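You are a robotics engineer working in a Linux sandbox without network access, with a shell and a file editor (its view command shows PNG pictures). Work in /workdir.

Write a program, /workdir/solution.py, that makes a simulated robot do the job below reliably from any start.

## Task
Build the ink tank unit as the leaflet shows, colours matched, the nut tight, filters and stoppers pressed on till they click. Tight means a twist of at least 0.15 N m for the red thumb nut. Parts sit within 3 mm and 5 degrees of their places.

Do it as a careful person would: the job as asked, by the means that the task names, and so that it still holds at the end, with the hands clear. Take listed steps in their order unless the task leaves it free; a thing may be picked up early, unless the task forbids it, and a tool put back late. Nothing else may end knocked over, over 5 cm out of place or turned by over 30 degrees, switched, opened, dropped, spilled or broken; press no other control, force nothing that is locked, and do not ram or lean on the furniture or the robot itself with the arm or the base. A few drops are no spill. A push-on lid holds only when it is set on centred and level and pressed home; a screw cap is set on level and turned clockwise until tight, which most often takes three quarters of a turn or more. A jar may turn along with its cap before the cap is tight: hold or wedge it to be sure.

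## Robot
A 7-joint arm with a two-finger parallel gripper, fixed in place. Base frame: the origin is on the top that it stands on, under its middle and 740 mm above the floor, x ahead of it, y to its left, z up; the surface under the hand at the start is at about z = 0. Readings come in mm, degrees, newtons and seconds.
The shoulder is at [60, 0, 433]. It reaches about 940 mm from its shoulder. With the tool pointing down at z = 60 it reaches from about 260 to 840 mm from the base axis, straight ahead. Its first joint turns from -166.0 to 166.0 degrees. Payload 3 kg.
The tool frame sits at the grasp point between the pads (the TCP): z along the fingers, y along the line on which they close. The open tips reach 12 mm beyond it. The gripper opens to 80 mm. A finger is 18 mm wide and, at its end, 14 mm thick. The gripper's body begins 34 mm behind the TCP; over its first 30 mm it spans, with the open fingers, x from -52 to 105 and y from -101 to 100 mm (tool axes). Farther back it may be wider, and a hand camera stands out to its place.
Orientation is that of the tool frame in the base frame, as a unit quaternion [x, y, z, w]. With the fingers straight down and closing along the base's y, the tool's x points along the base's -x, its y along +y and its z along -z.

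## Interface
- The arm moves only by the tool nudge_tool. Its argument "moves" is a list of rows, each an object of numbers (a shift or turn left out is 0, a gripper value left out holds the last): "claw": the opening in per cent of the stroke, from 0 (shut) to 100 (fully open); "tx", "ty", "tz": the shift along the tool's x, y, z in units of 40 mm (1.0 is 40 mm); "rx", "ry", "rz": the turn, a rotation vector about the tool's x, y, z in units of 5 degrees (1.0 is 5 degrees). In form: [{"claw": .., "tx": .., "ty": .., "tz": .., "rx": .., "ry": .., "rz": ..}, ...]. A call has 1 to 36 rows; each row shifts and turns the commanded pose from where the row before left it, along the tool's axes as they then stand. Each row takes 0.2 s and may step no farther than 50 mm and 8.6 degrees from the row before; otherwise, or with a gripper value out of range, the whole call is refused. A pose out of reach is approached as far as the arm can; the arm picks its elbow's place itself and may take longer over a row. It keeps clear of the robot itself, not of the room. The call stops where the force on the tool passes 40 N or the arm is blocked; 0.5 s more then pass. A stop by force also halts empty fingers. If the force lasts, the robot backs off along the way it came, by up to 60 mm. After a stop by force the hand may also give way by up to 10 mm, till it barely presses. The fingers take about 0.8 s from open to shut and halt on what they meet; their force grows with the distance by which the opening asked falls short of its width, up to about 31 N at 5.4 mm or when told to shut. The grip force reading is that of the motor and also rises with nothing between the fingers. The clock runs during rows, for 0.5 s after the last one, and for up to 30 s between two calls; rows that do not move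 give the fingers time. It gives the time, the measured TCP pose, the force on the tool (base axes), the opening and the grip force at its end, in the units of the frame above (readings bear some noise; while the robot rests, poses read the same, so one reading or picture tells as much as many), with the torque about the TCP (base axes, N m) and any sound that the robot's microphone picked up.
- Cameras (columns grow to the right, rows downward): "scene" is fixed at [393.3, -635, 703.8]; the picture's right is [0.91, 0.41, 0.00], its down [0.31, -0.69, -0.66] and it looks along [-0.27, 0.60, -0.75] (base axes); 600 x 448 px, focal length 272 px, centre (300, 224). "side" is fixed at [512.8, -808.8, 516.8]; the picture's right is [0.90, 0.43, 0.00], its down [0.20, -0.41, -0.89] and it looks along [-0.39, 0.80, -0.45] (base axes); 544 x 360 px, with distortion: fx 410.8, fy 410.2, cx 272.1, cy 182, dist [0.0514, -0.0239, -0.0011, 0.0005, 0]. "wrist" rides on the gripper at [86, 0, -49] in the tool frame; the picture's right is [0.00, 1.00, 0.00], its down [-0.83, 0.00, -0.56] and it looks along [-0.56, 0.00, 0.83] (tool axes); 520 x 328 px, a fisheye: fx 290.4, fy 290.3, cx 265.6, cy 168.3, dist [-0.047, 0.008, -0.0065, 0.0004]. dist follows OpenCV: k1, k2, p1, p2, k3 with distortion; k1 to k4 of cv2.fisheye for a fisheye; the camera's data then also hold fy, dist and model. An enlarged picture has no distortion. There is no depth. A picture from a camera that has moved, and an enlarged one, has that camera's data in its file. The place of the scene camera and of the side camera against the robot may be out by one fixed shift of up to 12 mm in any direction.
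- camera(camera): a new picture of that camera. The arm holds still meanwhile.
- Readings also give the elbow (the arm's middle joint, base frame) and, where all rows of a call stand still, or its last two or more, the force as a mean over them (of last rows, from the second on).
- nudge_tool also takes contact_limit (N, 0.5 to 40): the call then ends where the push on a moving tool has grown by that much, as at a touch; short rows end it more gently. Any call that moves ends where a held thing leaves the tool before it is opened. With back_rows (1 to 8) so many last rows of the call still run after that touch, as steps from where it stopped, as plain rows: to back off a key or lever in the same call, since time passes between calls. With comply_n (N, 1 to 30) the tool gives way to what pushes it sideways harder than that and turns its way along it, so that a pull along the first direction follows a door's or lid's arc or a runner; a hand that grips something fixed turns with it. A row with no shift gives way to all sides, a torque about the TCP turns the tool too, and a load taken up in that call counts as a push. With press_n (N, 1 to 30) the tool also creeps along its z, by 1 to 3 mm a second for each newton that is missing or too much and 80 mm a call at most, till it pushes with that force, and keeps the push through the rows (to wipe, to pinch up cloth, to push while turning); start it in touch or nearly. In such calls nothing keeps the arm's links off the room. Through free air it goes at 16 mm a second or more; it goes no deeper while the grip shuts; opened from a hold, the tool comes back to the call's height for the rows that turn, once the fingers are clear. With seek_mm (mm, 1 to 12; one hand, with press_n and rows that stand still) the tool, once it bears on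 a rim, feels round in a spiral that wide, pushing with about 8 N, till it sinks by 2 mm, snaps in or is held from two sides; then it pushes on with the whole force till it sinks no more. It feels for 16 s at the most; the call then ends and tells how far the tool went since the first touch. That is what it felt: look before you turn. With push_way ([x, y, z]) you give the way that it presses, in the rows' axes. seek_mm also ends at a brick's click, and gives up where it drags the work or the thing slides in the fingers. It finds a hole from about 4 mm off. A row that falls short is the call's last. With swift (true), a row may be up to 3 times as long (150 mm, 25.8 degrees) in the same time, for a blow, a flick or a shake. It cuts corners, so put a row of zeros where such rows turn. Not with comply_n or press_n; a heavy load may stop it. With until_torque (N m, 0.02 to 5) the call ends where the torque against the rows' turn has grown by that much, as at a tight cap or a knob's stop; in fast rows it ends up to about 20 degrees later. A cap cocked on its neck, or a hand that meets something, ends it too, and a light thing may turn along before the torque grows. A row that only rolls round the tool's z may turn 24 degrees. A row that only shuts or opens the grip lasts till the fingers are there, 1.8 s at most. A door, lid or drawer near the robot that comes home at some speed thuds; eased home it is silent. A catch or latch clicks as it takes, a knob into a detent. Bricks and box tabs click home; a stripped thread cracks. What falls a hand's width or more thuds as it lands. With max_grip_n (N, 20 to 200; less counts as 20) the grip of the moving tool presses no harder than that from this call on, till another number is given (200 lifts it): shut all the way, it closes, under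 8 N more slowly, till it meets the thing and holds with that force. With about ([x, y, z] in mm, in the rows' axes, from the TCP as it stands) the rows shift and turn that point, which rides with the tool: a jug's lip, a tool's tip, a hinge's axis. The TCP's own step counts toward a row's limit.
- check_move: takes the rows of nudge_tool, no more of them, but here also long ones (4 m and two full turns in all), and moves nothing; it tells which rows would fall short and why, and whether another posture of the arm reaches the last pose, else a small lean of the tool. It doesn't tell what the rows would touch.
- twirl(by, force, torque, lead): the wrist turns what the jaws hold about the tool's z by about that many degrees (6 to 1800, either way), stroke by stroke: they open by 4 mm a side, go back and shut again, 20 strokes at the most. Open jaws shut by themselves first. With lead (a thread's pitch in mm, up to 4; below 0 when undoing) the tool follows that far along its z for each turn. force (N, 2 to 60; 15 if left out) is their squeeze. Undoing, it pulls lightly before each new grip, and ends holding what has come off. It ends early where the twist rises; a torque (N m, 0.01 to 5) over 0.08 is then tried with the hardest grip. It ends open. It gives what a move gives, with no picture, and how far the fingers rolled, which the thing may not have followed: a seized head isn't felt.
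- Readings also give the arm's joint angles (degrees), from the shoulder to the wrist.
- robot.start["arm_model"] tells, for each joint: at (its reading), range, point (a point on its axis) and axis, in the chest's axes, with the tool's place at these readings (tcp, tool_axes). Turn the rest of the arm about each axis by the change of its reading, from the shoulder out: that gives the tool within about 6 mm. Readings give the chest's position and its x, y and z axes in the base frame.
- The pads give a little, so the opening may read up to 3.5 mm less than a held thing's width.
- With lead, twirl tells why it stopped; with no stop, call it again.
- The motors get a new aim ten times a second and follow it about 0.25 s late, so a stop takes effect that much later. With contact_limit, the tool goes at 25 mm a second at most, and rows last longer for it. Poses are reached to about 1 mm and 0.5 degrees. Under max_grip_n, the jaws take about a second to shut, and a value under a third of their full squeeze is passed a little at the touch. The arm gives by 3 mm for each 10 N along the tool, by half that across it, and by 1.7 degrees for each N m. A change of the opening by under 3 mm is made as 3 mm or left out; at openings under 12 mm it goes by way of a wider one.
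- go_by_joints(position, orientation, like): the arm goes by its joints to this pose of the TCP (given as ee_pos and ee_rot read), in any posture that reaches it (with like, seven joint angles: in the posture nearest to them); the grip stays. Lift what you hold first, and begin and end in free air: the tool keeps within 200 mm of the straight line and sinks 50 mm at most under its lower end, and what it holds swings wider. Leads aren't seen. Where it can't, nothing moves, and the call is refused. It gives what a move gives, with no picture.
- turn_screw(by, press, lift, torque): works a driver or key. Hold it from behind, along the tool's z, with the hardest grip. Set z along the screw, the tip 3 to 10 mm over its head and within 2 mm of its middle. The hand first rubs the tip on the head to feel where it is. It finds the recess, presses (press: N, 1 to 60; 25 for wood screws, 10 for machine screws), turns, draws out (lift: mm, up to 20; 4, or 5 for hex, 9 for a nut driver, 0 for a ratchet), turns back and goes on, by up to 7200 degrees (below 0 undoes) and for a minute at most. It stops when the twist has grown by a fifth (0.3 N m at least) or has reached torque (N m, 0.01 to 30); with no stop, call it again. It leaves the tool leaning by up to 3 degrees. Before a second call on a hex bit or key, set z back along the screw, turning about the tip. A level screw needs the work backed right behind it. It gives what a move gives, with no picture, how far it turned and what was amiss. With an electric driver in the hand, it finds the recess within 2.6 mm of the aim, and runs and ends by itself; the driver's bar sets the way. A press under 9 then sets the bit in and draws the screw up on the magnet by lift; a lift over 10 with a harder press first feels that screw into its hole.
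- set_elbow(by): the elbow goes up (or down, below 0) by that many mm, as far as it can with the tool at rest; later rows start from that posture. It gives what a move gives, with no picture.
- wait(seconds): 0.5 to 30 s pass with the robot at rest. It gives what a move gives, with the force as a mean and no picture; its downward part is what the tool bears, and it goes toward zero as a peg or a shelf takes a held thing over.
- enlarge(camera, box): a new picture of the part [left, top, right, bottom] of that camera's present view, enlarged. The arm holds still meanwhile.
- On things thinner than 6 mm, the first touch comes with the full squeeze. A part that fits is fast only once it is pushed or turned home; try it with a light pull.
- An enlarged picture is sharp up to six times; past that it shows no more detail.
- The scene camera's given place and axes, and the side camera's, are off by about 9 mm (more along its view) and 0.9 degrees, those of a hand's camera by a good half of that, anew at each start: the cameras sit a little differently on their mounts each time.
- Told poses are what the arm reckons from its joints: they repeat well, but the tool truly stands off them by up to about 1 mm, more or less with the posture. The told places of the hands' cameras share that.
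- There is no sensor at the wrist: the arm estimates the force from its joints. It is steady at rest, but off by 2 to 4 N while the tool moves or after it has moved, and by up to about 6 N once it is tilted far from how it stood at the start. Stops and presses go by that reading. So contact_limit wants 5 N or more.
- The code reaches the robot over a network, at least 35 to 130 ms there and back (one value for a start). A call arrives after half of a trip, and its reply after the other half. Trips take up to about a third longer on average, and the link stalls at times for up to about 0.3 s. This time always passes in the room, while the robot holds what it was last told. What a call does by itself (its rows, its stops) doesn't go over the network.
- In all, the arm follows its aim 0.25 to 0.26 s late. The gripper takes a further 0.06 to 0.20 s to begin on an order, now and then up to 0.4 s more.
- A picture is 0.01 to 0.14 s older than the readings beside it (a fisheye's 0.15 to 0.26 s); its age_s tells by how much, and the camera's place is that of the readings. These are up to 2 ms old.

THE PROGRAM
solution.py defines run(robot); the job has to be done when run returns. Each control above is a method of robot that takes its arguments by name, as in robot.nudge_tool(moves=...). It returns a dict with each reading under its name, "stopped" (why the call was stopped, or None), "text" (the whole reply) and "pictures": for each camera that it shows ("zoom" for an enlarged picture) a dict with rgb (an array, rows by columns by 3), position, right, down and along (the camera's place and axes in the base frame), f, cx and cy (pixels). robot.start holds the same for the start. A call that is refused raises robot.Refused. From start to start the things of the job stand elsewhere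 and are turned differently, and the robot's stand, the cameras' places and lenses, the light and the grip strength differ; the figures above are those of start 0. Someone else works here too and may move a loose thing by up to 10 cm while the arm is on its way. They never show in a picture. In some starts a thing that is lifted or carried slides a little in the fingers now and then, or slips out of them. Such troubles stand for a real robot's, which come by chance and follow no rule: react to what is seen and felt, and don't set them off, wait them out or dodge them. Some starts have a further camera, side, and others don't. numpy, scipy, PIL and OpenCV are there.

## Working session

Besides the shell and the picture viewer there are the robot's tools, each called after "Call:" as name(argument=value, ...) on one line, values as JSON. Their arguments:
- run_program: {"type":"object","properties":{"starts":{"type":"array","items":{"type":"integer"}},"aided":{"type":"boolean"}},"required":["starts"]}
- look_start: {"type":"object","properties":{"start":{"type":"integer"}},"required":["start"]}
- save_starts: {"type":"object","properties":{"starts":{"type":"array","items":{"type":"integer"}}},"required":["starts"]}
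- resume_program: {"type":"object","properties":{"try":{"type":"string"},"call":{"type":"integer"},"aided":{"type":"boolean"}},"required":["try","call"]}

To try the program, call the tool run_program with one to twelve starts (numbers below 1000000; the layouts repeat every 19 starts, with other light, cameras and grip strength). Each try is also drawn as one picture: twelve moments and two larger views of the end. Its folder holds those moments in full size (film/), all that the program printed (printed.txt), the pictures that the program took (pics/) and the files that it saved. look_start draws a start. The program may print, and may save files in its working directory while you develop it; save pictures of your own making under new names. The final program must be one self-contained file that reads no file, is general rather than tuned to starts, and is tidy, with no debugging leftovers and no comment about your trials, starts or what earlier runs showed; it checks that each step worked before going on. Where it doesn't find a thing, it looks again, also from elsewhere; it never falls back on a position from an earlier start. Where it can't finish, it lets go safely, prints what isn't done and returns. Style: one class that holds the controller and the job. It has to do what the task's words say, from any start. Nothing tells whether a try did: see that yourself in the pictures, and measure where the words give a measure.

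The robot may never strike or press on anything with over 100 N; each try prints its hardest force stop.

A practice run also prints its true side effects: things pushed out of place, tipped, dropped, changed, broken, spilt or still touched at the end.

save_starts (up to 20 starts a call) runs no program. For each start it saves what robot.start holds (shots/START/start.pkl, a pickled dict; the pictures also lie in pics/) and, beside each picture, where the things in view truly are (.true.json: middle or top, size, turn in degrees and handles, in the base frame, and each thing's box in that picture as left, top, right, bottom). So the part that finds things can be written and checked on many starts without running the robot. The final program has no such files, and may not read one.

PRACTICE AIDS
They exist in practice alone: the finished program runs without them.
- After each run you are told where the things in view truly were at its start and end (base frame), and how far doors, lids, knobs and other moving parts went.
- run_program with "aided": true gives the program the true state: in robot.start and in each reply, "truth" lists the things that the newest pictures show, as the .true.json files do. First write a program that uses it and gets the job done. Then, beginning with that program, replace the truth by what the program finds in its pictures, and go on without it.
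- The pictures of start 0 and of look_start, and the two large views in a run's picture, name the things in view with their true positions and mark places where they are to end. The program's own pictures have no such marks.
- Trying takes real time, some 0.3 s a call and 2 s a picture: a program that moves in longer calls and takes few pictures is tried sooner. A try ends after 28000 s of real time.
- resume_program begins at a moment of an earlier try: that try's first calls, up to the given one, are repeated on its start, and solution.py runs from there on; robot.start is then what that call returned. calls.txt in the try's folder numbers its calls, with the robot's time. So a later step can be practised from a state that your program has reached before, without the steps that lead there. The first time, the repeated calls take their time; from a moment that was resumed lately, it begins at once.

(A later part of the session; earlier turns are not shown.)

```bash
cd /workdir && cat src/e_sight.py
```

```text
    # ------------------------------------------------------------------ sight

    def misfit(self):
        """The move, in the tool's frame, from where the hand's camera is said to be to where it was found to be."""
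        return pose(self.camera[:3, 3] + self.mount[:3], self.mount[3:]) @ pose(-self.camera[:3, 3])

    def settle_eye(self, view):
        """Places a view's camera by what is known of its mount."""
        view.eye = view.tool @ self.misfit() @ np.linalg.inv(view.tool) @ view.told
        return view

    @staticmethod
    def middle(thing, frame=None):
        return carry(thing.pose if frame is None else frame, (0, 0, MIDDLE[thing.kind]))

    def riders(self, thing):
        """The parts that move with a thing: for the holder, all that sit in the unit."""
        return [part for part in self.things.values() if thing is self.holder and part.begun and part is not self.held]

    def place(self, thing, frame, doubt=None):
        """Notes where a thing is, and how far out that may be."""
        for part in self.riders(thing):
            part.pose = frame @ np.linalg.inv(thing.pose) @ part.pose
        thing.pose, thing.doubt = frame, thing.doubt if doubt is None else doubt

    def members(self, thing, frame, screens):
        """A thing at a pose and the parts that sit fast on it, each with its offset and the boxes that may hide it."""
        group = [(thing, np.eye(4))] + [(part, np.linalg.inv(thing.pose) @ part.pose) for part in self.riders(thing)]
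        blocks = {part.name: self.solids(part.kind, frame @ offset, min(part.doubt, 2))
                  for part, offset in group if len(group) > 1}
        return [(part, offset, screens + [block for name in blocks if name != part.name for block in blocks[name]])
                for part, offset in group if part is thing or part.seated]

    def contour(self, view, thing, frame, spacing):
        """A thing's whole outline, with that of the parts on it."""
        if self.riders(thing):
            return self.seen_outline(view, self.members(thing, frame, []), frame, spacing)
        return outline(view, thing, frame, spacing)

    @staticmethod
    def seen_outline(view, members, frame, spacing, shift=(0, 0)):
        """The part of some joined things' outline that lies in the picture and behind nothing."""
        found = []
        for thing, offset, screens in members:
            contour = outline(view, thing, frame @ offset, spacing)
            contour.pixels = contour.pixels + shift
            seen = in_picture(view, contour.pixels)
            seen[seen] = ~hidden(view.eye[:3, 3], contour.places[seen], screens + view.hand)
            found.append({key: value[seen] for key, value in vars(contour).items()})
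        return SimpleNamespace(**{key: np.concatenate([part[key] for part in found]) for key in found[0]})

    def fit(self, thing, guess, views, search, spread=None, axes=None, slop=0.5, mount=None):
        """Fits a thing's outline to the edges in the views, starting up to `search` off.

        `spread` tells how far it may shift and turn from the guess along `axes`, and `slop` how far each picture
        may be off. With `mount`, a mean and an information matrix, the camera's mount is fitted as well.
        Gives the pose, the share of the outline that was found, the evidence for it and the new `mount`.
        """
        middle, grain = self.middle(thing, guess), GRAIN[thing.kind]
        members = self.members(thing, guess, self.obstacles(thing, *self.riders(thing)))
        axes = pose(middle) if axes is None else axes
        tilt = 20 if thing.kind in TURNED else 0.1 if thing.kind in ("holder", "leaflet") else 1
        spread = (20, 20, 0.5 if thing is self.holder else 4, tilt, tilt, 20) if spread is None else spread
        shown, scales, shifts = [], [], []
        for view in views:
            scale = view.f / np.linalg.norm(middle - view.eye[:3, 3])
            contour = self.seen_outline(view, members, guess, min(8 / scale, 1.2 * grain))
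            if len(contour.tones) >= 12:
                steps = np.arange(-(2 * search // grain), 2 * search // grain + 1) * grain / 2
                grid = np.array(list(product(steps, steps)))
                agreement = contrasts(view, contour, grid * scale, max(1.2, grain / 2 * scale))
                shown.append(view)
                scales.append(scale)
                shifts.append(grid[np.argmax(agreement - 0.03 * np.linalg.norm(grid, axis=1) / max(search, 1))])
        state = np.concatenate([np.zeros(6), self.mount, np.ravel(shifts)])
        mean = np.zeros(len(state))
        prior = np.diag(np.concatenate([spread, np.ones(6), np.full(2 * len(shown), slop)]) ** -2.0)
        mean[6:12], prior[6:12, 6:12] = (self.mount, 1e12 * np.eye(6)) if mount is None else mount
        frame = guess
        for reach in grain * np.array((1.2, 1.0, 0.8, 0.6, 0.45, 0.3, 0.2, 0.2)):
            normal, pull, hits = prior.copy(), prior @ (mean - state), np.zeros(0)
            for index, (view, scale) in enumerate(zip(shown, scales)):
                own = slice(12 + 2 * index, 14 + 2 * index)
                contour = self.seen_outline(view, members, frame, min(6 / scale, 1.2 * grain), state[own] * scale)
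                if not len(contour.tones):
                    continue
                misses, strengths = edges(view, contour, max(2.0, reach * scale))
                rays = contour.places - view.eye[:3, 3]
                depths = (rays @ view.eye[:3, 2])[:, None]
                sideways = contour.normals @ view.eye[:3, :2].T
                askew = np.sum(sideways * rays, 1, keepdims=True) / depths
                slopes = view.f / depths * (sideways - askew * view.eye[:3, 2])
                rows = np.zeros((len(rays), len(state)))
                rows[:, 0:3] = slopes @ axes[:3, :3]
                rows[:, 3:6] = np.radians(np.cross(contour.places - carry(axes, state[:3]), slopes) @ axes[:3, :3])
                rows[:, 6:9] = -slopes @ view.tool[:3, :3]
                rows[:, 9:12] = -np.radians(np.cross(rays, slopes) @ view.tool[:3, :3])
                rows[:, own] = contour.normals * scale
                weights = strengths / (1 + (misses / max(0.6, reach * scale / 3)) ** 2) / (1 + (0.3 * scale) ** 2)
                normal += rows.T @ (rows * weights[:, None])
                pull += rows.T @ (misses * weights)
                hits = np.append(hits, strengths * np.exp(-0.5 * (misses / max(0.8, 0.12 * grain * scale)) ** 2))
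            state += np.linalg.solve(normal, pull)
            frame = axes @ pose(state[:3], state[3:6]) @ np.linalg.inv(axes) @ guess
            if mount is not None:
                self.mount = state[6:12].copy()
                shown = [self.settle_eye(view) for view in shown]
        if thing.kind in TURNED:
            frame = pose(self.middle(thing, frame) - middle) @ swung(guess, guess[:3, 2], frame[:3, 2], middle)
        share = hits.sum() / (len(hits) + 4) - 0.02 * np.sum((state[12:] / slop) ** 2) / max(2 * len(shown), 1)
        return SimpleNamespace(pose=frame, share=share, evidence=(share - 0.4) * np.sqrt(len(hits)), points=len(hits),
                               views=len(shown), mount=(state[6:12], np.linalg.inv(np.linalg.inv(normal)[6:12, 6:12])))

    @staticmethod
    def attitudes(kind, state, floor):
        """The poses in which a thing may rest on a floor, with its middle over the origin.

        Each rest is a turn, the middle's height and the span of headings that look different.
        """
        lying, step, fallen = (0, 90, 0), YAW_STEP.get(kind, 20), state == FALLEN
        if kind == "nut":
            rests = [((0, 0, 0), 7.5, 1)] + [(lying, 12, 180), ((0, 35, 0), 12, 360)] * fallen
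        elif kind in TURNED:
            rests = [(lying, 8, 360), ((0, 0, 0), MIDDLE[kind], 1),
                     ((0, 180, 0), TURNED[kind][-1][2] - MIDDLE[kind], 1)]
            rests += [((0, slope, 0), 10, 360) for slope in (55, 130)] * fallen
        elif kind == "tank":
            axes = np.array([(0, 1, 0), (0, -1, 0), (1, 0, 0), (-1, 0, 0)])
            rests = [((0, 0, 0), MIDDLE[kind], 360)]
            rests += [(90 * axis, TANK_HALF[abs(axis[0])], 360) for axis in axes] * fallen
            if state == LEANING:
                rests = [(slope * axis, 44, 360) for axis in axes for slope in (25, 45, 65, 115, 135, 155)]
        elif kind == "bar":
            rests = [((0, 0, 0), WOOD_TOP - 1, 180)] + [((0, 0, 0), BAR_HALF[2], 180), ((90, 0, 0), 9, 180)] * fallen
        else:
            rests = [((0, 0, 0), MIDDLE[kind] - floor, 360)]
        return [pose((0, 0, height + floor), (0, 0, yaw)) @ pose(turn=turn) @ pose((0, 0, -MIDDLE[kind]))
                for turn, height, span in rests for yaw in range(0, span, step)]

    def guesses(self, thing, view, near, radius, state):
        """Poses on the floor round a place at which the thing's outline agrees with the view, each with how well."""
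        grain, screens, found = GRAIN[thing.kind], self.obstacles(thing, *self.riders(thing)) + view.hand, []
        eye, size = view.eye[:3, 3], np.array(view.logs.shape[1::-1])
        attitudes = self.attitudes(thing.kind, state, max(near[2], TRAY_FLOOR / 2))
        anchor, shifted = np.array((0, 0, MIDDLE[thing.kind])), thing is self.holder and thing.pose is not None
        if shifted:
            attitudes, radius = [turn for turn in attitudes if turn[:3, 0] @ thing.pose[:3, 0] > 0.7], min(radius, 130)
        elif thing.kind in ANCHOR:
            anchor = np.array(ANCHOR[thing.kind])
        height = carry(attitudes[0], anchor)[2]
        scale = view.f / np.linalg.norm(on_plane(view, view.centre, height) - eye)
        pixels = np.array(list(product(*(np.arange(2, end - 2, max(1.5, grain * scale)) for end in size))))
        logs = view.logs[pixels[:, 1].astype(int), pixels[:, 0].astype(int)]
        likely = toned(logs, thing.colour) > 0.15 if thing.colour in HUES else np.abs(chroma(logs)) < 0.3
        if shifted or thing.kind == "tank" and radius < 50:
            likely[:] = True
        if thing.colour not in HUES and thing.kind != "leaflet" and radius >= 50:
            span, sift, least = {"tank": (50, cv2.MORPH_GRADIENT, 0.3),
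                                 "bar": (24, cv2.MORPH_TOPHAT, 0.2)}.get(thing.kind, (30, cv2.MORPH_BLACKHAT, 0.1))
            relief = cv2.morphologyEx(toned(view.logs, "white"), sift, np.ones((int(scale * span) | 1,) * 2, np.uint8))
            likely &= relief[pixels[:, 1].astype(int), pixels[:, 0].astype(int)] > least
        spots = on_plane(view, pixels, height)
        likely &= np.linalg.norm(spots[:, :2] - near[:2], axis=1) < radius
        likely[likely] = ~hidden(eye, spots[likely], screens)
        pixels, spots = pixels[likely], spots[likely]
        cells = np.round((spots[:, :2] - near[:2]) / (60 * grain ** 0.3)) @ (1, 1000)
        for cell in set(cells):
            some, best = cells == cell, []
            for attitude in attitudes:
                placed = carry(attitude, anchor)
                frame = pose(on_plane(view, pixels[some].mean(axis=0), placed[2]) - placed) @ attitude
                contour = self.contour(view, thing, frame, 2 * grain)
                agreement = contrasts(view, contour, pixels[some] - pixels[some].mean(axis=0),
                                      max(1.2, 0.8 * grain * scale))
                top = np.argmax(agreement)
                best.append((agreement[top], pose(on_plane(view, pixels[some][top], placed[2]) - placed) @ attitude))
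            found += sorted(best, key=lambda guess: -guess[0])[:12]
        return found

    def polished(self, thing, view, guess):
        """A guess, turned and shifted a little on its floor to where it agrees best with the view."""
        middle, grain = self.middle(thing, guess), GRAIN[thing.kind]
        pixel, depth = project(view, middle)
        step = grain / 2 * view.f / depth
        shifts = step * np.array(list(product(range(-6, 7), repeat=2)))
        frames = [pose(middle, (0, 0, yaw)) @ pose(-middle) @ guess
                  for yaw in np.linspace(-1, 1, 5) * YAW_STEP.get(thing.kind, 20)]
        agreement = np.array([contrasts(view, self.contour(view, thing, frame, grain), shifts, max(1.2, step))
                              for frame in frames])
        turn, shift = np.unravel_index(agreement.argmax(), agreement.shape)
        return pose(on_plane(view, pixel + shifts[shift], middle[2]) - middle) @ frames[turn]

    def possible(self, thing, frames):
        """Which poses of a thing are on its seat, or keep out of the stand and of the things whose places are sure."""
        if thing.kind not in ENTRY:
            return [True] * len(frames)
        unsure = [other for other in self.things.values() if other.doubt > (1 if other.colour == "black" else 4)]
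        middle, half = self.solids(thing.kind, np.eye(4))[-1 if thing.kind == "stopper" else 0]
        boxes = self.obstacles(thing, *unsure, *self.trays * (thing.kind == "tank"))
        gaps = box_gaps(np.reshape(frames, (-1, 1, 4, 4)) @ middle, half[None], boxes, 1.0)
        return [gap > -8 or thing.tries > 0 and self.over_seat(thing, frame) is not None
                for gap, frame in zip(gaps, frames)]

    def right_way_round(self, tank, frame, views, slop):
        """Of the fits of a tank's four poses with the same outline, the one that best explains its ports and label."""
        middle = pose((0, 0, MIDDLE["tank"]))
        flips = [frame @ middle @ pose(turn=turn) @ np.linalg.inv(middle) for turn in 180 * np.eye(4, 3)]
        return max((self.fit(tank, flip, views, 3, slop=slop) for flip in flips),
                   key=lambda fit: (fit.share - SEEN) * fit.points)

    def sightings(self, thing, views, near, radius, state=LAID_OUT, tries=9, slop=1.0):
        """Fits of a thing that is sought in the views within a radius of a place on a floor, the best first.

        Where the fit is poor, a turned part is tried in every attitude on that spot, and a fallen tank also leaning.
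        """
        guesses = [(*guess, view) for view in views for guess in self.guesses(thing, view, near, radius, state)]
        guesses.sort(key=lambda guess: -guess[0])
        tried, fits, size = [], [], 8 * GRAIN[thing.kind]
        for _, guess, view in compress(guesses, self.possible(thing, [guess[1] for guess in guesses])):
            beside = [other for other in tried
                      if np.linalg.norm(self.middle(thing, guess) - self.middle(thing, other)) < size]
            alike = [np.linalg.norm(turn_of(np.linalg.inv(guess) @ other)) < 35 for other in beside]
            if len(tried) < tries and not any(alike) and (len(beside) < 3 or radius < 50):
                tried.append(guess)
                fits.append(self.fit(thing, self.polished(thing, view, guess), views, 5 + 2 * slop, slop=slop))
        if self.riders(thing) or state == LEANING and thing.pose is not None:
            fits.append(self.fit(thing, thing.pose, views, 8, slop=slop))
        if fits and thing.kind == "tank":
            for step in (90, 180):
                fits += [self.fit(thing, frame, views, 5, slop=slop) for frame in spun(best_of(fits).pose, step)]
        if fits and thing.kind in TURNED and radius < 50 and best_of(fits).share < SEEN + 0.3:
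            spot = pose(self.middle(thing, best_of(fits).pose) * (1, 1, 0))
            others = [self.fit(thing, spot @ attitude, views, 5, slop=slop)
                      for attitude in self.attitudes(thing.kind, LAID_OUT, max(near[2], TRAY_FLOOR / 2))]
            fits += [fit for fit in others if fit.share > SEEN + 0.3]
        if state == LEANING or state == FALLEN and thing.kind in ("tank", "bar") and len(views) > 1:
            spread = (15, 15, 15, 1 if thing.kind == "bar" else 10, 10, 10)
            for fit in sorted(fits, key=lambda fit: -fit.evidence)[:4]:
                for _ in range(2):
                    fit = self.fit(thing, fit.pose, views, 5, spread, fit.pose @ pose((0, 0, MIDDLE[thing.kind])), slop)
                fit.evidence -= 1.0
                fits.append(fit)
        if state == LEANING and fits:
            fits = [self.right_way_round(thing, best_of(fits).pose, views, slop)]
        if state == FALLEN and thing.kind == "tank" and fits and best_of(fits).share < SEEN + 0.2:
            spot = self.middle(thing, best_of(fits).pose)[:2]
            for floor in {0, near[2]}:
                fits += self.sightings(thing, views, np.append(spot, floor), 45, LEANING, 20, slop)
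        for view in views:
            view.blurred.clear()
        fits = compress(fits, self.possible(thing, [fit.pose for fit in fits]))
        return sorted((fit for fit in fits if fit.views), key=lambda fit: -fit.evidence)

    def find_trays(self, views):
        """Finds the trays by laying the plan of their rim over a chart of all thin wooden things in the views."""
        corner, chart = self.holder.pose[:2, 3] - 720, np.zeros((480, 480), np.float32)
        spots = np.dstack([*np.meshgrid(*(corner[:, None] + 3 * np.arange(480))), np.full(chart.shape, RIM_TOP)])
        for view in views:
            wood = cv2.morphologyEx(toned(view.logs, "wood"), cv2.MORPH_TOPHAT, np.ones((15, 15), np.uint8))
            wood = cv2.dilate(wood.clip(max=0.06), np.ones((3, 3), np.uint8))
            pixels = project(view, spots)[0].astype(np.float32)
            chart = np.maximum(chart, cv2.remap(wood, pixels, None, cv2.INTER_LINEAR))
        rim = (np.array(TRAY_HALF) - TRAY_RIM / 2) * ((1, 1), (1, -1), (-1, -1), (-1, 1))
        scores, yaws, places = 0.0, 0, []
        for yaw in range(180):
            loop = (rim @ pose(turn=(0, 0, yaw))[:2, :2].T / 3 + 72).round().astype(np.int32)
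            plan = cv2.polylines(np.zeros((145, 145), np.float32), [loop], True, 1)
            match = cv2.matchTemplate(chart, plan, cv2.TM_CCORR)
            scores, yaws = np.maximum(scores, match), np.where(match > scores, yaw, yaws)
        for tray in self.trays:
            row, column = np.unravel_index(scores.argmax(), scores.shape)
            places.append(spun(pose((*spots[row + 72, column + 72, :2], 0), (0, 0, yaws[row, column])), 180))
            scores[max(row - 70, 0):row + 70, max(column - 70, 0):column + 70] = 0
            tray.pose = None
        pairs = [[best_of(self.fit(tray, frame, views, 3, (5, 5, 0.1, 0.02, 0.02, 2), slop=1.0) for frame in frames)
                  for tray, frames in zip(self.trays, order)] for order in (places, places[::-1])]
        for tray, fit in zip(self.trays, max(pairs, key=lambda pair: pair[0].evidence + pair[1].evidence)):
            if fit.share < SEEN:
                raise RuntimeError(f"I don't find the {tray.name}")
            self.place(tray, raised(fit.pose, -fit.pose[2, 3]), 1.0)
            if tray.home is None or np.linalg.norm((tray.pose - tray.home)[:3, 3]) > TRAY_PLAY + 10:
                tray.home = tray.pose
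```

Call:
run_program(starts=[168,169,170,171,172,173,174,175,176,177,178,179])

```text
start 168: the program ran to its end; ended at 1334 s after 732 calls; force stops 0; side effects: none; picture: runs/068_start168/film.png
truly, at the start (base frame, mm): ink tank holder middle [450.0, 266.0, 53.0], turned 0.0 degrees; cyan ink tank middle [260.0, 269.0, 48.0], turned 0.0 degrees; magenta ink tank middle [237.0, 380.0, 48.0], turned -48.0 degrees; yellow ink tank middle [260.0, 195.0, 48.0], turned 0.0 degrees; black ink tank middle [412.0, 401.0, 42.0], turned 107.0 degrees; clamp bar middle [140.0, 286.0, 19.0], turned 90.0 degrees; cyan stopper middle [862.0, 252.0, 14.0], turned -110.0 degrees; cyan air filter middle [813.0, 339.0, 15.0], turned -51.0 degrees; magenta stopper middle [754.0, 94.0, 8.0], turned 101.0 degrees; magenta air filter middle [713.0, 319.0, 15.0], turned -52.0 degrees; yellow stopper middle [702.0, 149.0, 15.0], turned 165.0 degrees; yellow air filter middle [620.0, 422.0, 15.0], turned -85.0 degrees; black stopper middle [791.0, 181.0, 14.0], turned -78.0 degrees; black air filter middle [777.0, 323.0, 15.0], turned 112.0 degrees; red thumb nut middle [726.0, 424.0, 14.0], turned 8.0 degrees
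truly, at the end (base frame, mm): ink tank holder middle [447.0, 264.0, 53.0], turned 0.0 degrees; cyan ink tank middle [370.0, 265.0, 51.0], turned -1.0 degrees; magenta ink tank middle [416.0, 264.0, 51.0], turned 0.0 degrees; yellow ink tank middle [480.0, 264.0, 51.0], turned 0.0 degrees; black ink tank middle [525.0, 263.0, 51.0], turned 0.0 degrees; clamp bar middle [448.0, 265.0, 90.0], turned 179.0 degrees; cyan stopper middle [370.0, 249.0, 96.0], turned 170.0 degrees; cyan air filter middle [370.0, 281.0, 97.0], turned 99.0 degrees; magenta stopper middle [416.0, 248.0, 96.0], turned -102.0 degrees; magenta air filter middle [416.0, 280.0, 97.0], turned 88.0 degrees; yellow stopper middle [480.0, 248.0, 96.0], turned -13.0 degrees; yellow air filter middle [480.0, 280.0, 97.0], turned 73.0 degrees; black stopper middle [525.0, 247.0, 96.0], turned -9.0 degrees; black air filter middle [525.0, 279.0, 97.0], turned 30.0 degrees; red thumb nut middle [447.0, 264.0, 102.0], turned 100.0 degrees
The ink tank unit is built.

start 169: the program ran to its end; ended at 1604 s after 863 calls; force stops 0; side effects: none; picture: runs/068_start169/film.png
truly, at the start (base frame, mm): ink tank holder middle [266.0, 50.0, 53.0], turned -90.0 degrees; cyan ink tank middle [228.0, 305.0, 48.0], turned 41.0 degrees; magenta ink tank middle [387.0, 271.0, 48.0], turned -118.0 degrees; yellow ink tank middle [195.0, 240.0, 48.0], turned -90.0 degrees; black ink tank middle [368.0, 123.0, 42.0], turned 39.0 degrees; clamp bar middle [286.0, 360.0, 19.0], turned 0.0 degrees; cyan stopper middle [141.0, -377.0, 8.0], turned 16.0 degrees; cyan air filter middle [370.0, -179.0, 15.0], turned 141.0 degrees; magenta stopper middle [56.0, -165.0, 8.0], turned -23.0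 degrees; magenta air filter middle [351.0, -352.0, 15.0], turned 172.0 degrees; yellow stopper middle [52.0, -265.0, 8.0], turned -144.0 degrees; yellow air filter middle [402.0, -4.0, 9.0], turned 169.0 degrees; black stopper middle [241.0, -334.0, 14.0], turned -76.0 degrees; black air filter middle [316.0, -360.0, 15.0], turned -21.0 degrees; red thumb nut middle [408.0, -222.0, 14.0], turned -65.0 degrees; ink unit leaflet middle [586.0, 50.0, 133.0], turned -90.0 degrees
truly, at the end (base frame, mm): ink tank holder middle [267.0, 51.0, 53.0], turned -90.0 degrees; cyan ink tank middle [268.0, 129.0, 51.0], turned -90.0 degrees; magenta ink tank middle [267.0, 82.0, 51.0], turned -91.0 degrees; yellow ink tank middle [267.0, 19.0, 51.0], turned -91.0 degrees; black ink tank middle [266.0, -27.0, 51.0], turned -91.0 degrees; clamp bar middle [266.0, 51.0, 90.0], turned -91.0 degrees; cyan stopper middle [252.0, 129.0, 96.0], turned 1.0 degrees; cyan air filter middle [284.0, 129.0, 97.0], turned 11.0 degrees; magenta stopper middle [251.0, 83.0, 96.0], turned 141.0 degrees; magenta air filter middle [283.0, 82.0, 97.0], turned 37.0 degrees; yellow stopper middle [251.0, 19.0, 96.0], turned -178.0 degrees; yellow air filter middle [283.0, 19.0, 97.0], turned -25.0 degrees; black stopper middle [250.0, -27.0, 96.0], turned 9.0 degrees; black air filter middle [282.0, -27.0, 97.0], turned -14.0 degrees; red thumb nut middle [267.0, 51.0, 102.0], turned 107.0 degrees; ink fittings tray middle [306.0, -240.0, 8.0], turned -78.0 degrees
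Trouble with the black tank: the held thing left the tool.
The ink tank unit is built.

start 170: the program ran to its end; ended at 1378 s after 724 calls; force stops 0; side effects: none; picture: runs/068_start170/film.png
truly, at the start (base frame, mm): ink tank holder middle [400.0, 266.0, 53.0], turned 0.0 degrees; cyan ink tank middle [210.0, 269.0, 48.0], turned 0.0 degrees; magenta ink tank middle [438.0, 354.0, 42.0], turned -9.0 degrees; yellow ink tank middle [210.0, 195.0, 48.0], turned 0.0 degrees; black ink tank middle [340.0, 443.0, 42.0], turned 0.0 degrees; clamp bar middle [90.0, 286.0, 19.0], turned 90.0 degrees; cyan stopper middle [694.0, 170.0, 14.0], turned -17.0 degrees; cyan air filter middle [727.0, 338.0, 15.0], turned 72.0 degrees; magenta stopper middle [732.0, 169.0, 14.0], turned 73.0 degrees; magenta air filter middle [784.0, 340.0, 15.0], turned -166.0 degrees; yellow stopper middle [722.0, 231.0, 14.0], turned 113.0 degrees; yellow air filter middle [588.0, 378.0, 15.0], turned 7.0 degrees; black stopper middle [667.0, 93.0, 8.0], turned 37.0 degrees; black air filter middle [668.0, 356.0, 15.0], turned 104.0 degrees; red thumb nut middle [648.0, 311.0, 14.0], turned -61.0 degrees
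truly, at the end (base frame, mm): ink tank holder middle [398.0, 262.0, 53.0], turned -2.0 degrees; cyan ink tank middle [320.0, 265.0, 51.0], turned -2.0 degrees; magenta ink tank middle [366.0, 263.0, 51.0], turned -2.0 degrees; yellow ink tank middle [431.0, 261.0, 51.0], turned -2.0 degrees; black ink tank middle [477.0, 260.0, 51.0], turned -2.0 degrees; clamp bar middle [398.0, 262.0, 90.0], turned 178.0 degrees; cyan stopper middle [320.0, 249.0, 96.0], turned 54.0 degrees; cyan air filter middle [321.0, 281.0, 97.0], turned 104.0 degrees; magenta stopper middle [365.0, 247.0, 96.0], turned -80.0 degrees; magenta air filter middle [366.0, 279.0, 97.0], turned 86.0 degrees; yellow stopper middle [430.0, 245.0, 96.0], turned -36.0 degrees; yellow air filter middle [431.0, 277.0, 97.0], turned -81.0 degrees; black stopper middle [476.0, 244.0, 96.0], turned -61.0 degrees; black air filter middle [477.0, 276.0, 97.0], turned 88.0 degrees; red thumb nut middle [398.0, 262.0, 102.0], turned -46.0 degrees
The ink tank unit is built.

start 171: the program ran to its end; ended at 1510 s after 834 calls; force stops 0; side effects: none; picture: runs/068_start171/film.png
truly, at the start (base frame, mm): ink tank holder middle [266.0, 50.0, 53.0], turned -90.0 degrees; cyan ink tank middle [269.0, 240.0, 48.0], turned -90.0 degrees; magenta ink tank middle [359.0, 147.0, 42.0], turned -34.0 degrees; yellow ink tank middle [195.0, 240.0, 48.0], turned -90.0 degrees; black ink tank middle [365.0, 27.0, 42.0], turned -120.0 degrees; clamp bar middle [286.0, 360.0, 19.0], turned 0.0 degrees; cyan stopper middle [122.0, -309.0, 8.0], turned 23.0 degrees; cyan air filter middle [396.0, -314.0, 14.0], turned -83.0 degrees; magenta stopper middle [41.0, -248.0, 8.0], turned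 -74.0 degrees; magenta air filter middle [331.0, -328.0, 14.0], turned -118.0 degrees; yellow stopper middle [103.0, -172.0, 8.0], turned 0.0 degrees; yellow air filter middle [356.0, -160.0, 14.0], turned -18.0 degrees; black stopper middle [218.0, -410.0, 8.0], turned 26.0 degrees; black air filter middle [416.0, -236.0, 14.0], turned -157.0 degrees; red thumb nut middle [333.0, -306.0, 14.0], turned 105.0 degrees; ink fittings tray middle [306.0, -240.0, 8.0], turned -90.0 degrees
truly, at the end (base frame, mm): ink tank holder middle [266.0, 50.0, 53.0], turned -90.0 degrees; cyan ink tank middle [267.0, 128.0, 51.0], turned -90.0 degrees; magenta ink tank middle [267.0, 83.0, 51.0], turned -90.0 degrees; yellow ink tank middle [265.0, 19.0, 51.0], turned -90.0 degrees; black ink tank middle [265.0, -27.0, 51.0], turned -90.0 degrees; clamp bar middle [266.0, 49.0, 90.0], turned -91.0 degrees; cyan stopper middle [251.0, 129.0, 96.0], turned 163.0 degrees; cyan air filter middle [283.0, 128.0, 97.0], turned -31.0 degrees; magenta stopper middle [251.0, 83.0, 96.0], turned -149.0 degrees; magenta air filter middle [283.0, 82.0, 97.0], turned 9.0 degrees; yellow stopper middle [249.0, 19.0, 96.0], turned -125.0 degrees; yellow air filter middle [281.0, 19.0, 97.0], turned -17.0 degrees; black stopper middle [249.0, -27.0, 96.0], turned 31.0 degrees; black air filter middle [281.0, -27.0, 97.0], turned 11.0 degrees; red thumb nut middle [266.0, 50.0, 102.0], turned -177.0 degrees; ink unit leaflet middle [586.0, 50.0, 133.0], turned -90.0 degrees
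Trouble with the clamp bar: the held thing left the tool.
Trouble with the black stopper: the held thing left the tool.
The ink tank unit is built.

start 172: the program ran to its end; ended at 1228 s after 651 calls; force stops 0; side effects: none; picture: runs/068_start172/film.png
truly, at the start (base frame, mm): ink tank holder middle [500.0, 216.0, 53.0], turned 0.0 degrees; cyan ink tank middle [310.0, 219.0, 48.0], turned 0.0 degrees; magenta ink tank middle [287.0, 294.0, 48.0], turned -70.0 degrees; yellow ink tank middle [248.0, 191.0, 48.0], turned -162.0 degrees; black ink tank middle [478.0, 319.0, 42.0], turned 170.0 degrees; clamp bar middle [190.0, 236.0, 19.0], turned 90.0 degrees; cyan stopper middle [785.0, 27.0, 8.0], turned -115.0 degrees; cyan air filter middle [814.0, 286.0, 15.0], turned 82.0 degrees; magenta stopper middle [716.0, -9.0, 8.0], turned 46.0 degrees; magenta air filter middle [799.0, 361.0, 15.0], turned 14.0 degrees; yellow stopper middle [723.0, 197.0, 14.0], turned -159.0 degrees; yellow air filter middle [691.0, 311.0, 15.0], turned -110.0 degrees; black stopper middle [702.0, 38.0, 8.0], turned -112.0 degrees; black air filter middle [833.0, 322.0, 15.0], turned 61.0 degrees; red thumb nut middle [792.0, 222.0, 14.0], turned -178.0 degrees; ink tank tray middle [210.0, 256.0, 7.0], turned 0.0 degrees
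truly, at the end (base frame, mm): ink tank holder middle [499.0, 215.0, 53.0], turned 0.0 degrees; cyan ink tank middle [421.0, 215.0, 51.0], turned 0.0 degrees; magenta ink tank middle [467.0, 215.0, 51.0], turned 0.0 degrees; yellow ink tank middle [531.0, 214.0, 51.0], turned 0.0 degrees; black ink tank middle [577.0, 215.0, 51.0], turned 0.0 degrees; clamp bar middle [498.0, 215.0, 90.0], turned -1.0 degrees; cyan stopper middle [421.0, 199.0, 96.0], turned -95.0 degrees; cyan air filter middle [421.0, 231.0, 97.0], turned 91.0 degrees; magenta stopper middle [467.0, 199.0, 96.0], turned -110.0 degrees; magenta air filter middle [467.0, 231.0, 97.0], turned 89.0 degrees; yellow stopper middle [531.0, 198.0, 96.0], turned -70.0 degrees; yellow air filter middle [531.0, 230.0, 97.0], turned 66.0 degrees; black stopper middle [577.0, 199.0, 96.0], turned -37.0 degrees; black air filter middle [577.0, 231.0, 97.0], turned 91.0 degrees; red thumb nut middle [499.0, 215.0, 102.0], turned -113.0 degrees; ink tank tray middle [210.0, 256.0, 7.0], turned 0.0 degrees
The ink tank unit is built.

start 173: the program ran to its end; ended at 1670 s after 888 calls; force stops 0; side effects: none; picture: runs/068_start173/film.png
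truly, at the start (base frame, mm): ink tank holder middle [266.0, 50.0, 53.0], turned -90.0 degrees; cyan ink tank middle [269.0, 240.0, 48.0], turned -90.0 degrees; magenta ink tank middle [405.0, 140.0, 42.0], turned 98.0 degrees; yellow ink tank middle [195.0, 240.0, 48.0], turned -90.0 degrees; black ink tank middle [416.0, 239.0, 48.0], turned -42.0 degrees; clamp bar middle [286.0, 360.0, 19.0], turned 0.0 degrees; cyan stopper middle [214.0, -397.0, 8.0], turned -165.0 degrees; cyan air filter middle [364.0, -244.0, 15.0], turned -136.0 degrees; magenta stopper middle [21.0, -161.0, 8.0], turned 16.0 degrees; magenta air filter middle [285.0, -231.0, 15.0], turned 62.0 degrees; yellow stopper middle [229.0, -326.0, 14.0], turned -11.0 degrees; yellow air filter middle [361.0, 17.0, 9.0], turned 10.0 degrees; black stopper middle [174.0, -173.0, 14.0], turned -16.0 degrees; black air filter middle [419.0, -232.0, 15.0], turned 64.0 degrees; red thumb nut middle [363.0, -299.0, 14.0], turned 19.0 degrees; ink fittings tray middle [303.0, -234.0, 8.0], turned -89.0 degrees
truly, at the end (base frame, mm): ink tank holder middle [266.0, 50.0, 53.0], turned -90.0 degrees; cyan ink tank middle [267.0, 128.0, 51.0], turned -90.0 degrees; magenta ink tank middle [267.0, 83.0, 51.0], turned -90.0 degrees; yellow ink tank middle [266.0, 18.0, 51.0], turned -90.0 degrees; black ink tank middle [265.0, -27.0, 51.0], turned -90.0 degrees; clamp bar middle [266.0, 51.0, 90.0], turned 90.0 degrees; cyan stopper middle [251.0, 128.0, 96.0], turned 15.0 degrees; cyan air filter middle [283.0, 128.0, 97.0], turned -12.0 degrees; magenta stopper middle [251.0, 83.0, 96.0], turned 96.0 degrees; magenta air filter middle [283.0, 83.0, 97.0], turned 21.0 degrees; yellow stopper middle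 [250.0, 18.0, 96.0], turned 23.0 degrees; yellow air filter middle [282.0, 18.0, 97.0], turned -22.0 degrees; black stopper middle [249.0, -27.0, 96.0], turned 12.0 degrees; black air filter middle [281.0, -27.0, 97.0], turned -155.0 degrees; red thumb nut middle [266.0, 50.0, 102.0], turned -49.0 degrees; ink unit leaflet middle [586.0, 50.0, 133.0], turned -90.0 degrees
Trouble with the yellow tank: stopped in row 4: the held thing left the tool.
Trouble with the yellow tank: the yellow tank is no longer where it was.
Trouble with the thumb nut: the thumb nut doesn't sit fast yet.
Trouble with the black filter: the held thing left the tool.
The ink tank unit is built.

start 174: the program ran to its end; ended at 1662 s after 872 calls; force stops 1, the hardest at 46 N; side effects: none; picture: runs/068_start174/film.png
truly, at the start (base frame, mm): ink tank holder middle [266.0, 150.0, 53.0], turned -90.0 degrees; cyan ink tank middle [257.0, 394.0, 48.0], turned 86.0 degrees; magenta ink tank middle [379.0, 354.0, 48.0], turned 139.0 degrees; yellow ink tank middle [195.0, 340.0, 48.0], turned -90.0 degrees; black ink tank middle [408.0, 104.0, 42.0], turned 63.0 degrees; clamp bar middle [286.0, 460.0, 19.0], turned 0.0 degrees; cyan stopper middle [182.0, -311.0, 8.0], turned -151.0 degrees; cyan air filter middle [430.0, -82.0, 14.0], turned -161.0 degrees; magenta stopper middle [181.0, -251.0, 14.0], turned -16.0 degrees; magenta air filter middle [387.0, -103.0, 14.0], turned -41.0 degrees; yellow stopper middle [90.0, -270.0, 8.0], turned -132.0 degrees; yellow air filter middle [388.0, -16.0, 14.0], turned 155.0 degrees; black stopper middle [246.0, -226.0, 14.0], turned -14.0 degrees; black air filter middle [306.0, -270.0, 14.0], turned -124.0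 degrees; red thumb nut middle [379.0, -177.0, 14.0], turned 168.0 degrees; ink unit leaflet middle [586.0, 150.0, 133.0], turned -90.0 degrees
truly, at the end (base frame, mm): ink tank holder middle [267.0, 150.0, 53.0], turned -90.0 degrees; cyan ink tank middle [268.0, 229.0, 51.0], turned -90.0 degrees; magenta ink tank middle [267.0, 182.0, 51.0], turned -90.0 degrees; yellow ink tank middle [267.0, 118.0, 51.0], turned -90.0 degrees; black ink tank middle [267.0, 73.0, 51.0], turned -90.0 degrees; clamp bar middle [267.0, 150.0, 90.0], turned 90.0 degrees; cyan stopper middle [252.0, 229.0, 96.0], turned -10.0 degrees; cyan air filter middle [284.0, 229.0, 97.0], turned 12.0 degrees; magenta stopper middle [251.0, 182.0, 96.0], turned -44.0 degrees; magenta air filter middle [283.0, 182.0, 97.0], turned 21.0 degrees; yellow stopper middle [251.0, 118.0, 96.0], turned -156.0 degrees; yellow air filter middle [283.0, 118.0, 97.0], turned 1.0 degrees; black stopper middle [251.0, 73.0, 96.0], turned 116.0 degrees; black air filter middle [283.0, 73.0, 97.0], turned -19.0 degrees; red thumb nut middle [267.0, 150.0, 102.0], turned -53.0 degrees; ink unit leaflet middle [586.0, 150.0, 133.0], turned -90.0 degrees
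Trouble with the magenta stopper: stopped in row 3: the force on the tool passed its limit at 46 N (the readings are from after the stop).
The ink tank unit is built.

start 175: the program ran to its end; ended at 1159 s after 630 calls; force stops 0; side effects: none; picture: runs/068_start175/film.png
truly, at the start (base frame, mm): ink tank holder middle [400.0, 266.0, 53.0], turned 0.0 degrees; cyan ink tank middle [210.0, 269.0, 48.0], turned 0.0 degrees; magenta ink tank middle [436.0, 374.0, 42.0], turned -108.0 degrees; yellow ink tank middle [210.0, 195.0, 48.0], turned 0.0 degrees; black ink tank middle [332.0, 382.0, 42.0], turned -172.0 degrees; clamp bar middle [90.0, 286.0, 19.0], turned 90.0 degrees; cyan stopper middle [746.0, 249.0, 14.0], turned 91.0 degrees; cyan air filter middle [738.0, 297.0, 15.0], turned -107.0 degrees; magenta stopper middle [603.0, 75.0, 8.0], turned 118.0 degrees; magenta air filter middle [750.0, 384.0, 15.0], turned 86.0 degrees; yellow stopper middle [684.0, 179.0, 14.0], turned -147.0 degrees; yellow air filter middle [409.0, 448.0, 9.0], turned 60.0 degrees; black stopper middle [689.0, 235.0, 14.0], turned -86.0 degrees; black air filter middle [714.0, 343.0, 15.0], turned -12.0 degrees; red thumb nut middle [638.0, 298.0, 14.0], turned 140.0 degrees; ink fittings tray middle [698.0, 307.0, 8.0], turned 3.0 degrees
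truly, at the end (base frame, mm): ink tank holder middle [400.0, 265.0, 53.0], turned 0.0 degrees; cyan ink tank middle [322.0, 265.0, 51.0], turned 0.0 degrees; magenta ink tank middle [368.0, 265.0, 51.0], turned 0.0 degrees; yellow ink tank middle [431.0, 265.0, 51.0], turned 0.0 degrees; black ink tank middle [478.0, 264.0, 51.0], turned 0.0 degrees; clamp bar middle [400.0, 265.0, 90.0], turned 180.0 degrees; cyan stopper middle [322.0, 249.0, 96.0], turned 79.0 degrees; cyan air filter middle [322.0, 281.0, 97.0], turned 112.0 degrees; magenta stopper middle [368.0, 249.0, 96.0], turned -99.0 degrees; magenta air filter middle [368.0, 281.0, 97.0], turned 88.0 degrees; yellow stopper middle [431.0, 249.0, 96.0], turned -59.0 degrees; yellow air filter middle [431.0, 281.0, 97.0], turned 84.0 degrees; black stopper middle [477.0, 248.0, 96.0], turned -58.0 degrees; black air filter middle [478.0, 280.0, 97.0], turned 77.0 degrees; red thumb nut middle [400.0, 265.0, 102.0], turned 174.0 degrees
The ink tank unit is built.

start 176: the program ran to its end; ended at 1722 s after 929 calls; force stops 0; side effects: none; picture: runs/068_start176/film.png
truly, at the start (base frame, mm): ink tank holder middle [506.0, 201.0, 53.0], turned -135.0 degrees; cyan ink tank middle [540.0, 513.0, 42.0], turned -38.0 degrees; magenta ink tank middle [747.0, 228.0, 48.0], turned -135.0 degrees; yellow ink tank middle [638.0, 430.0, 48.0], turned 12.0 degrees; black ink tank middle [621.0, 121.0, 42.0], turned -66.0 degrees; clamp bar middle [740.0, 406.0, 19.0], turned -45.0 degrees; cyan stopper middle [281.0, 41.0, 14.0], turned 148.0 degrees; cyan air filter middle [334.0, -143.0, 15.0], turned -40.0 degrees; magenta stopper middle [173.0, -98.0, 8.0], turned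 -143.0 degrees; magenta air filter middle [308.0, -32.0, 15.0], turned 78.0 degrees; yellow stopper middle [216.0, -12.0, 14.0], turned 157.0 degrees; yellow air filter middle [551.0, 98.0, 9.0], turned 28.0 degrees; black stopper middle [213.0, 160.0, 8.0], turned -98.0 degrees; black air filter middle [431.0, -97.0, 15.0], turned 86.0 degrees; red thumb nut middle [386.0, -48.0, 14.0], turned -10.0 degrees; ink unit leaflet middle [732.0, -25.0, 133.0], turned -135.0 degrees
truly, at the end (base frame, mm): ink tank holder middle [508.0, 202.0, 53.0], turned -135.0 degrees; cyan ink tank middle [562.0, 257.0, 52.0], turned -135.0 degrees; magenta ink tank middle [530.0, 225.0, 51.0], turned -136.0 degrees; yellow ink tank middle [485.0, 179.0, 51.0], turned -135.0 degrees; black ink tank middle [453.0, 148.0, 51.0], turned -135.0 degrees; clamp bar middle [508.0, 202.0, 90.0], turned -135.0 degrees; cyan stopper middle [551.0, 269.0, 96.0], turned -33.0 degrees; cyan air filter middle [574.0, 246.0, 98.0], turned -54.0 degrees; magenta stopper middle [519.0, 237.0, 96.0], turned 94.0 degrees; magenta air filter middle [541.0, 214.0, 98.0], turned 34.0 degrees; yellow stopper middle [474.0, 191.0, 96.0], turned -171.0 degrees; yellow air filter middle [496.0, 168.0, 98.0], turned -69.0 degrees; black stopper middle [441.0, 159.0, 96.0], turned 36.0 degrees; black air filter middle [464.0, 137.0, 97.0], turned 9.0 degrees; red thumb nut middle [508.0, 202.0, 102.0], turned 77.0 degrees; ink fittings tray middle [351.0, -9.0, 8.0], turned -133.0 degrees
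Trouble with the black tank: the held thing left the tool.
Trouble with the black stopper: the held thing left the tool.
The ink tank unit is built.

start 177: the program ran to its end; ended at 1622 s after 879 calls; force stops 0; side effects: none; picture: runs/068_start177/film.png
truly, at the start (base frame, mm): ink tank holder middle [266.0, 50.0, 53.0], turned -90.0 degrees; cyan ink tank middle [247.0, 296.0, 48.0], turned 81.0 degrees; magenta ink tank middle [415.0, 69.0, 42.0], turned -126.0 degrees; yellow ink tank middle [195.0, 240.0, 48.0], turned -90.0 degrees; black ink tank middle [371.0, 142.0, 42.0], turned 99.0 degrees; clamp bar middle [286.0, 360.0, 19.0], turned 0.0 degrees; cyan stopper middle [232.0, -395.0, 9.0], turned -91.0 degrees; cyan air filter middle [379.0, -259.0, 15.0], turned -39.0 degrees; magenta stopper middle [58.0, -204.0, 8.0], turned -102.0 degrees; magenta air filter middle [366.0, -300.0, 15.0], turned 5.0 degrees; yellow stopper middle [1.0, -199.0, 8.0], turned -149.0 degrees; yellow air filter middle [407.0, -19.0, 9.0], turned -98.0 degrees; black stopper middle [174.0, -320.0, 14.0], turned -78.0 degrees; black air filter middle [319.0, -288.0, 15.0], turned 143.0 degrees; red thumb nut middle [382.0, -218.0, 14.0], turned 23.0 degrees; ink unit leaflet middle [582.0, 30.0, 133.0], turned -91.0 degrees
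truly, at the end (base frame, mm): ink tank holder middle [266.0, 50.0, 53.0], turned -90.0 degrees; cyan ink tank middle [266.0, 129.0, 51.0], turned -90.0 degrees; magenta ink tank middle [267.0, 82.0, 51.0], turned -90.0 degrees; yellow ink tank middle [267.0, 18.0, 51.0], turned -90.0 degrees; black ink tank middle [266.0, -28.0, 51.0], turned -90.0 degrees; clamp bar middle [267.0, 50.0, 90.0], turned -91.0 degrees; cyan stopper middle [250.0, 129.0, 96.0], turned 21.0 degrees; cyan air filter middle [282.0, 129.0, 97.0], turned -11.0 degrees; magenta stopper middle [251.0, 82.0, 96.0], turned 22.0 degrees; magenta air filter middle [283.0, 82.0, 97.0], turned -2.0 degrees; yellow stopper middle [251.0, 18.0, 96.0], turned 105.0 degrees; yellow air filter middle [283.0, 18.0, 97.0], turned -25.0 degrees; black stopper middle [250.0, -28.0, 96.0], turned 10.0 degrees; black air filter middle [282.0, -28.0, 97.0], turned 12.0 degrees; red thumb nut middle [266.0, 50.0, 102.0], turned 156.0 degrees; ink unit leaflet middle [582.0, 30.0, 133.0], turned -91.0 degrees
Trouble with the cyan stopper: the cyan stopper can't be set in as it is held.
The ink tank unit is built.

start 178: the program ran to its end; ended at 1463 s after 791 calls; force stops 0; side effects: none; picture: runs/068_start178/film.png
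truly, at the start (base frame, mm): ink tank holder middle [266.0, 50.0, 53.0], turned -90.0 degrees; cyan ink tank middle [269.0, 240.0, 48.0], turned -90.0 degrees; magenta ink tank middle [352.0, 257.0, 48.0], turned -92.0 degrees; yellow ink tank middle [229.0, 300.0, 48.0], turned 81.0 degrees; black ink tank middle [370.0, 45.0, 42.0], turned -82.0 degrees; clamp bar middle [286.0, 360.0, 19.0], turned 0.0 degrees; cyan stopper middle [169.0, -410.0, 8.0], turned -129.0 degrees; cyan air filter middle [327.0, -331.0, 15.0], turned 68.0 degrees; magenta stopper middle [229.0, -412.0, 8.0], turned -33.0 degrees; magenta air filter middle [361.0, -211.0, 15.0], turned 105.0 degrees; yellow stopper middle [79.0, -207.0, 8.0], turned 63.0 degrees; yellow air filter middle [401.0, -9.0, 9.0], turned 161.0 degrees; black stopper middle [248.0, -357.0, 14.0], turned -79.0 degrees; black air filter middle [413.0, -263.0, 15.0], turned -81.0 degrees; red thumb nut middle [306.0, -403.0, 8.0], turned 155.0 degrees; ink fittings tray middle [306.0, -240.0, 8.0], turned -90.0 degrees
truly, at the end (base frame, mm): ink tank holder middle [266.0, 50.0, 53.0], turned -90.0 degrees; cyan ink tank middle [267.0, 128.0, 51.0], turned -90.0 degrees; magenta ink tank middle [266.0, 82.0, 51.0], turned -90.0 degrees; yellow ink tank middle [266.0, 17.0, 51.0], turned -90.0 degrees; black ink tank middle [265.0, -28.0, 51.0], turned -90.0 degrees; clamp bar middle [266.0, 50.0, 90.0], turned 90.0 degrees; cyan stopper middle [251.0, 128.0, 96.0], turned 12.0 degrees; cyan air filter middle [283.0, 128.0, 98.0], turned -1.0 degrees; magenta stopper middle [250.0, 82.0, 96.0], turned -111.0 degrees; magenta air filter middle [282.0, 82.0, 98.0], turned 21.0 degrees; yellow stopper middle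 [250.0, 17.0, 96.0], turned -3.0 degrees; yellow air filter middle [282.0, 17.0, 98.0], turned -24.0 degrees; black stopper middle [249.0, -28.0, 96.0], turned 113.0 degrees; black air filter middle [281.0, -28.0, 98.0], turned -21.0 degrees; red thumb nut middle [266.0, 50.0, 102.0], turned 51.0 degrees; ink unit leaflet middle [586.0, 50.0, 133.0], turned -90.0 degrees
The ink tank unit is built.

start 179: the program ran to its end; ended at 1511 s after 803 calls; force stops 0; side effects: none; picture: runs/068_start179/film.png
truly, at the start (base frame, mm): ink tank holder middle [266.0, 50.0, 53.0], turned -90.0 degrees; cyan ink tank middle [269.0, 240.0, 48.0], turned -90.0 degrees; magenta ink tank middle [411.0, -32.0, 42.0], turned -129.0 degrees; yellow ink tank middle [195.0, 240.0, 48.0], turned -90.0 degrees; black ink tank middle [397.0, 101.0, 42.0], turned 127.0 degrees; clamp bar middle [286.0, 360.0, 19.0], turned 0.0 degrees; cyan stopper middle [241.0, -250.0, 14.0], turned 42.0 degrees; cyan air filter middle [298.0, -218.0, 14.0], turned -81.0 degrees; magenta stopper middle [79.0, -407.0, 8.0], turned 91.0 degrees; magenta air filter middle [363.0, -355.0, 15.0], turned 53.0 degrees; yellow stopper middle [139.0, -215.0, 8.0], turned -103.0 degrees; yellow air filter middle [362.0, 29.0, 9.0], turned -18.0 degrees; black stopper middle [15.0, -313.0, 8.0], turned -53.0 degrees; black air filter middle [399.0, -232.0, 15.0], turned -54.0 degrees; red thumb nut middle [320.0, -307.0, 14.0], turned -122.0 degrees; ink fittings tray middle [306.0, -240.0, 8.0], turned -90.0 degrees
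truly, at the end (base frame, mm): ink tank holder middle [267.0, 51.0, 53.0], turned -90.0 degrees; cyan ink tank middle [267.0, 129.0, 51.0], turned -90.0 degrees; magenta ink tank middle [267.0, 84.0, 51.0], turned -90.0 degrees; yellow ink tank middle [267.0, 20.0, 51.0], turned -90.0 degrees; black ink tank middle [267.0, -27.0, 51.0], turned -90.0 degrees; clamp bar middle [267.0, 51.0, 90.0], turned -90.0 degrees; cyan stopper middle [251.0, 129.0, 96.0], turned -14.0 degrees; cyan air filter middle [283.0, 129.0, 98.0], turned 11.0 degrees; magenta stopper middle [251.0, 84.0, 96.0], turned 132.0 degrees; magenta air filter middle [283.0, 84.0, 98.0], turned -129.0 degrees; yellow stopper middle [251.0, 20.0, 96.0], turned -94.0 degrees; yellow air filter middle [283.0, 20.0, 98.0], turned -22.0 degrees; black stopper middle [251.0, -27.0, 96.0], turned -38.0 degrees; black air filter middle [283.0, -27.0, 97.0], turned 2.0 degrees; red thumb nut middle [267.0, 51.0, 102.0], turned 127.0 degrees; ink unit leaflet middle [586.0, 50.0, 133.0], turned -90.0 degrees
Trouble with the clamp bar: stopped in row 4: the held thing left the tool.
The ink tank unit is built.
```

```bash
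cd /workdir; ls runs/068_start174; ls runs/068_start174/film | head -20; sed -n 1,6p runs/068_start174/calls.txt | cut -c1-250; grep -n -i -E "limit at|passed" runs/068_start174/calls.txt | cut -c1-250; grep -n twirl runs/068_start173/calls.txt | cut -c1-250
```

```text
calls.txt
film
film.png
pics
printed.txt
solution.py
00_0s.png
01_51s.png
02_93s.png
03_169s.png
04_242s.png
05_339s.png
06_544s.png
07_815s.png
08_1064s.png
09_1245s.png
10_1456s.png
11_1662s.png
1 1.8 s go_by_joints
2 3.0 s nudge_tool
3 4.1 s wait
4 4.2 s enlarge
5 5.5 s nudge_tool
6 10.1 s wait
375:375 654.8 s twirl
377:377 675.2 s twirl
379:379 703.9 s twirl
381:381 733.2 s twirl
383:383 754.0 s twirl
385:385 783.1 s twirl
387:387 813.3 s twirl
389:389 834.0 s twirl
391:391 864.3 s twirl
406:406 912.2 s twirl
```

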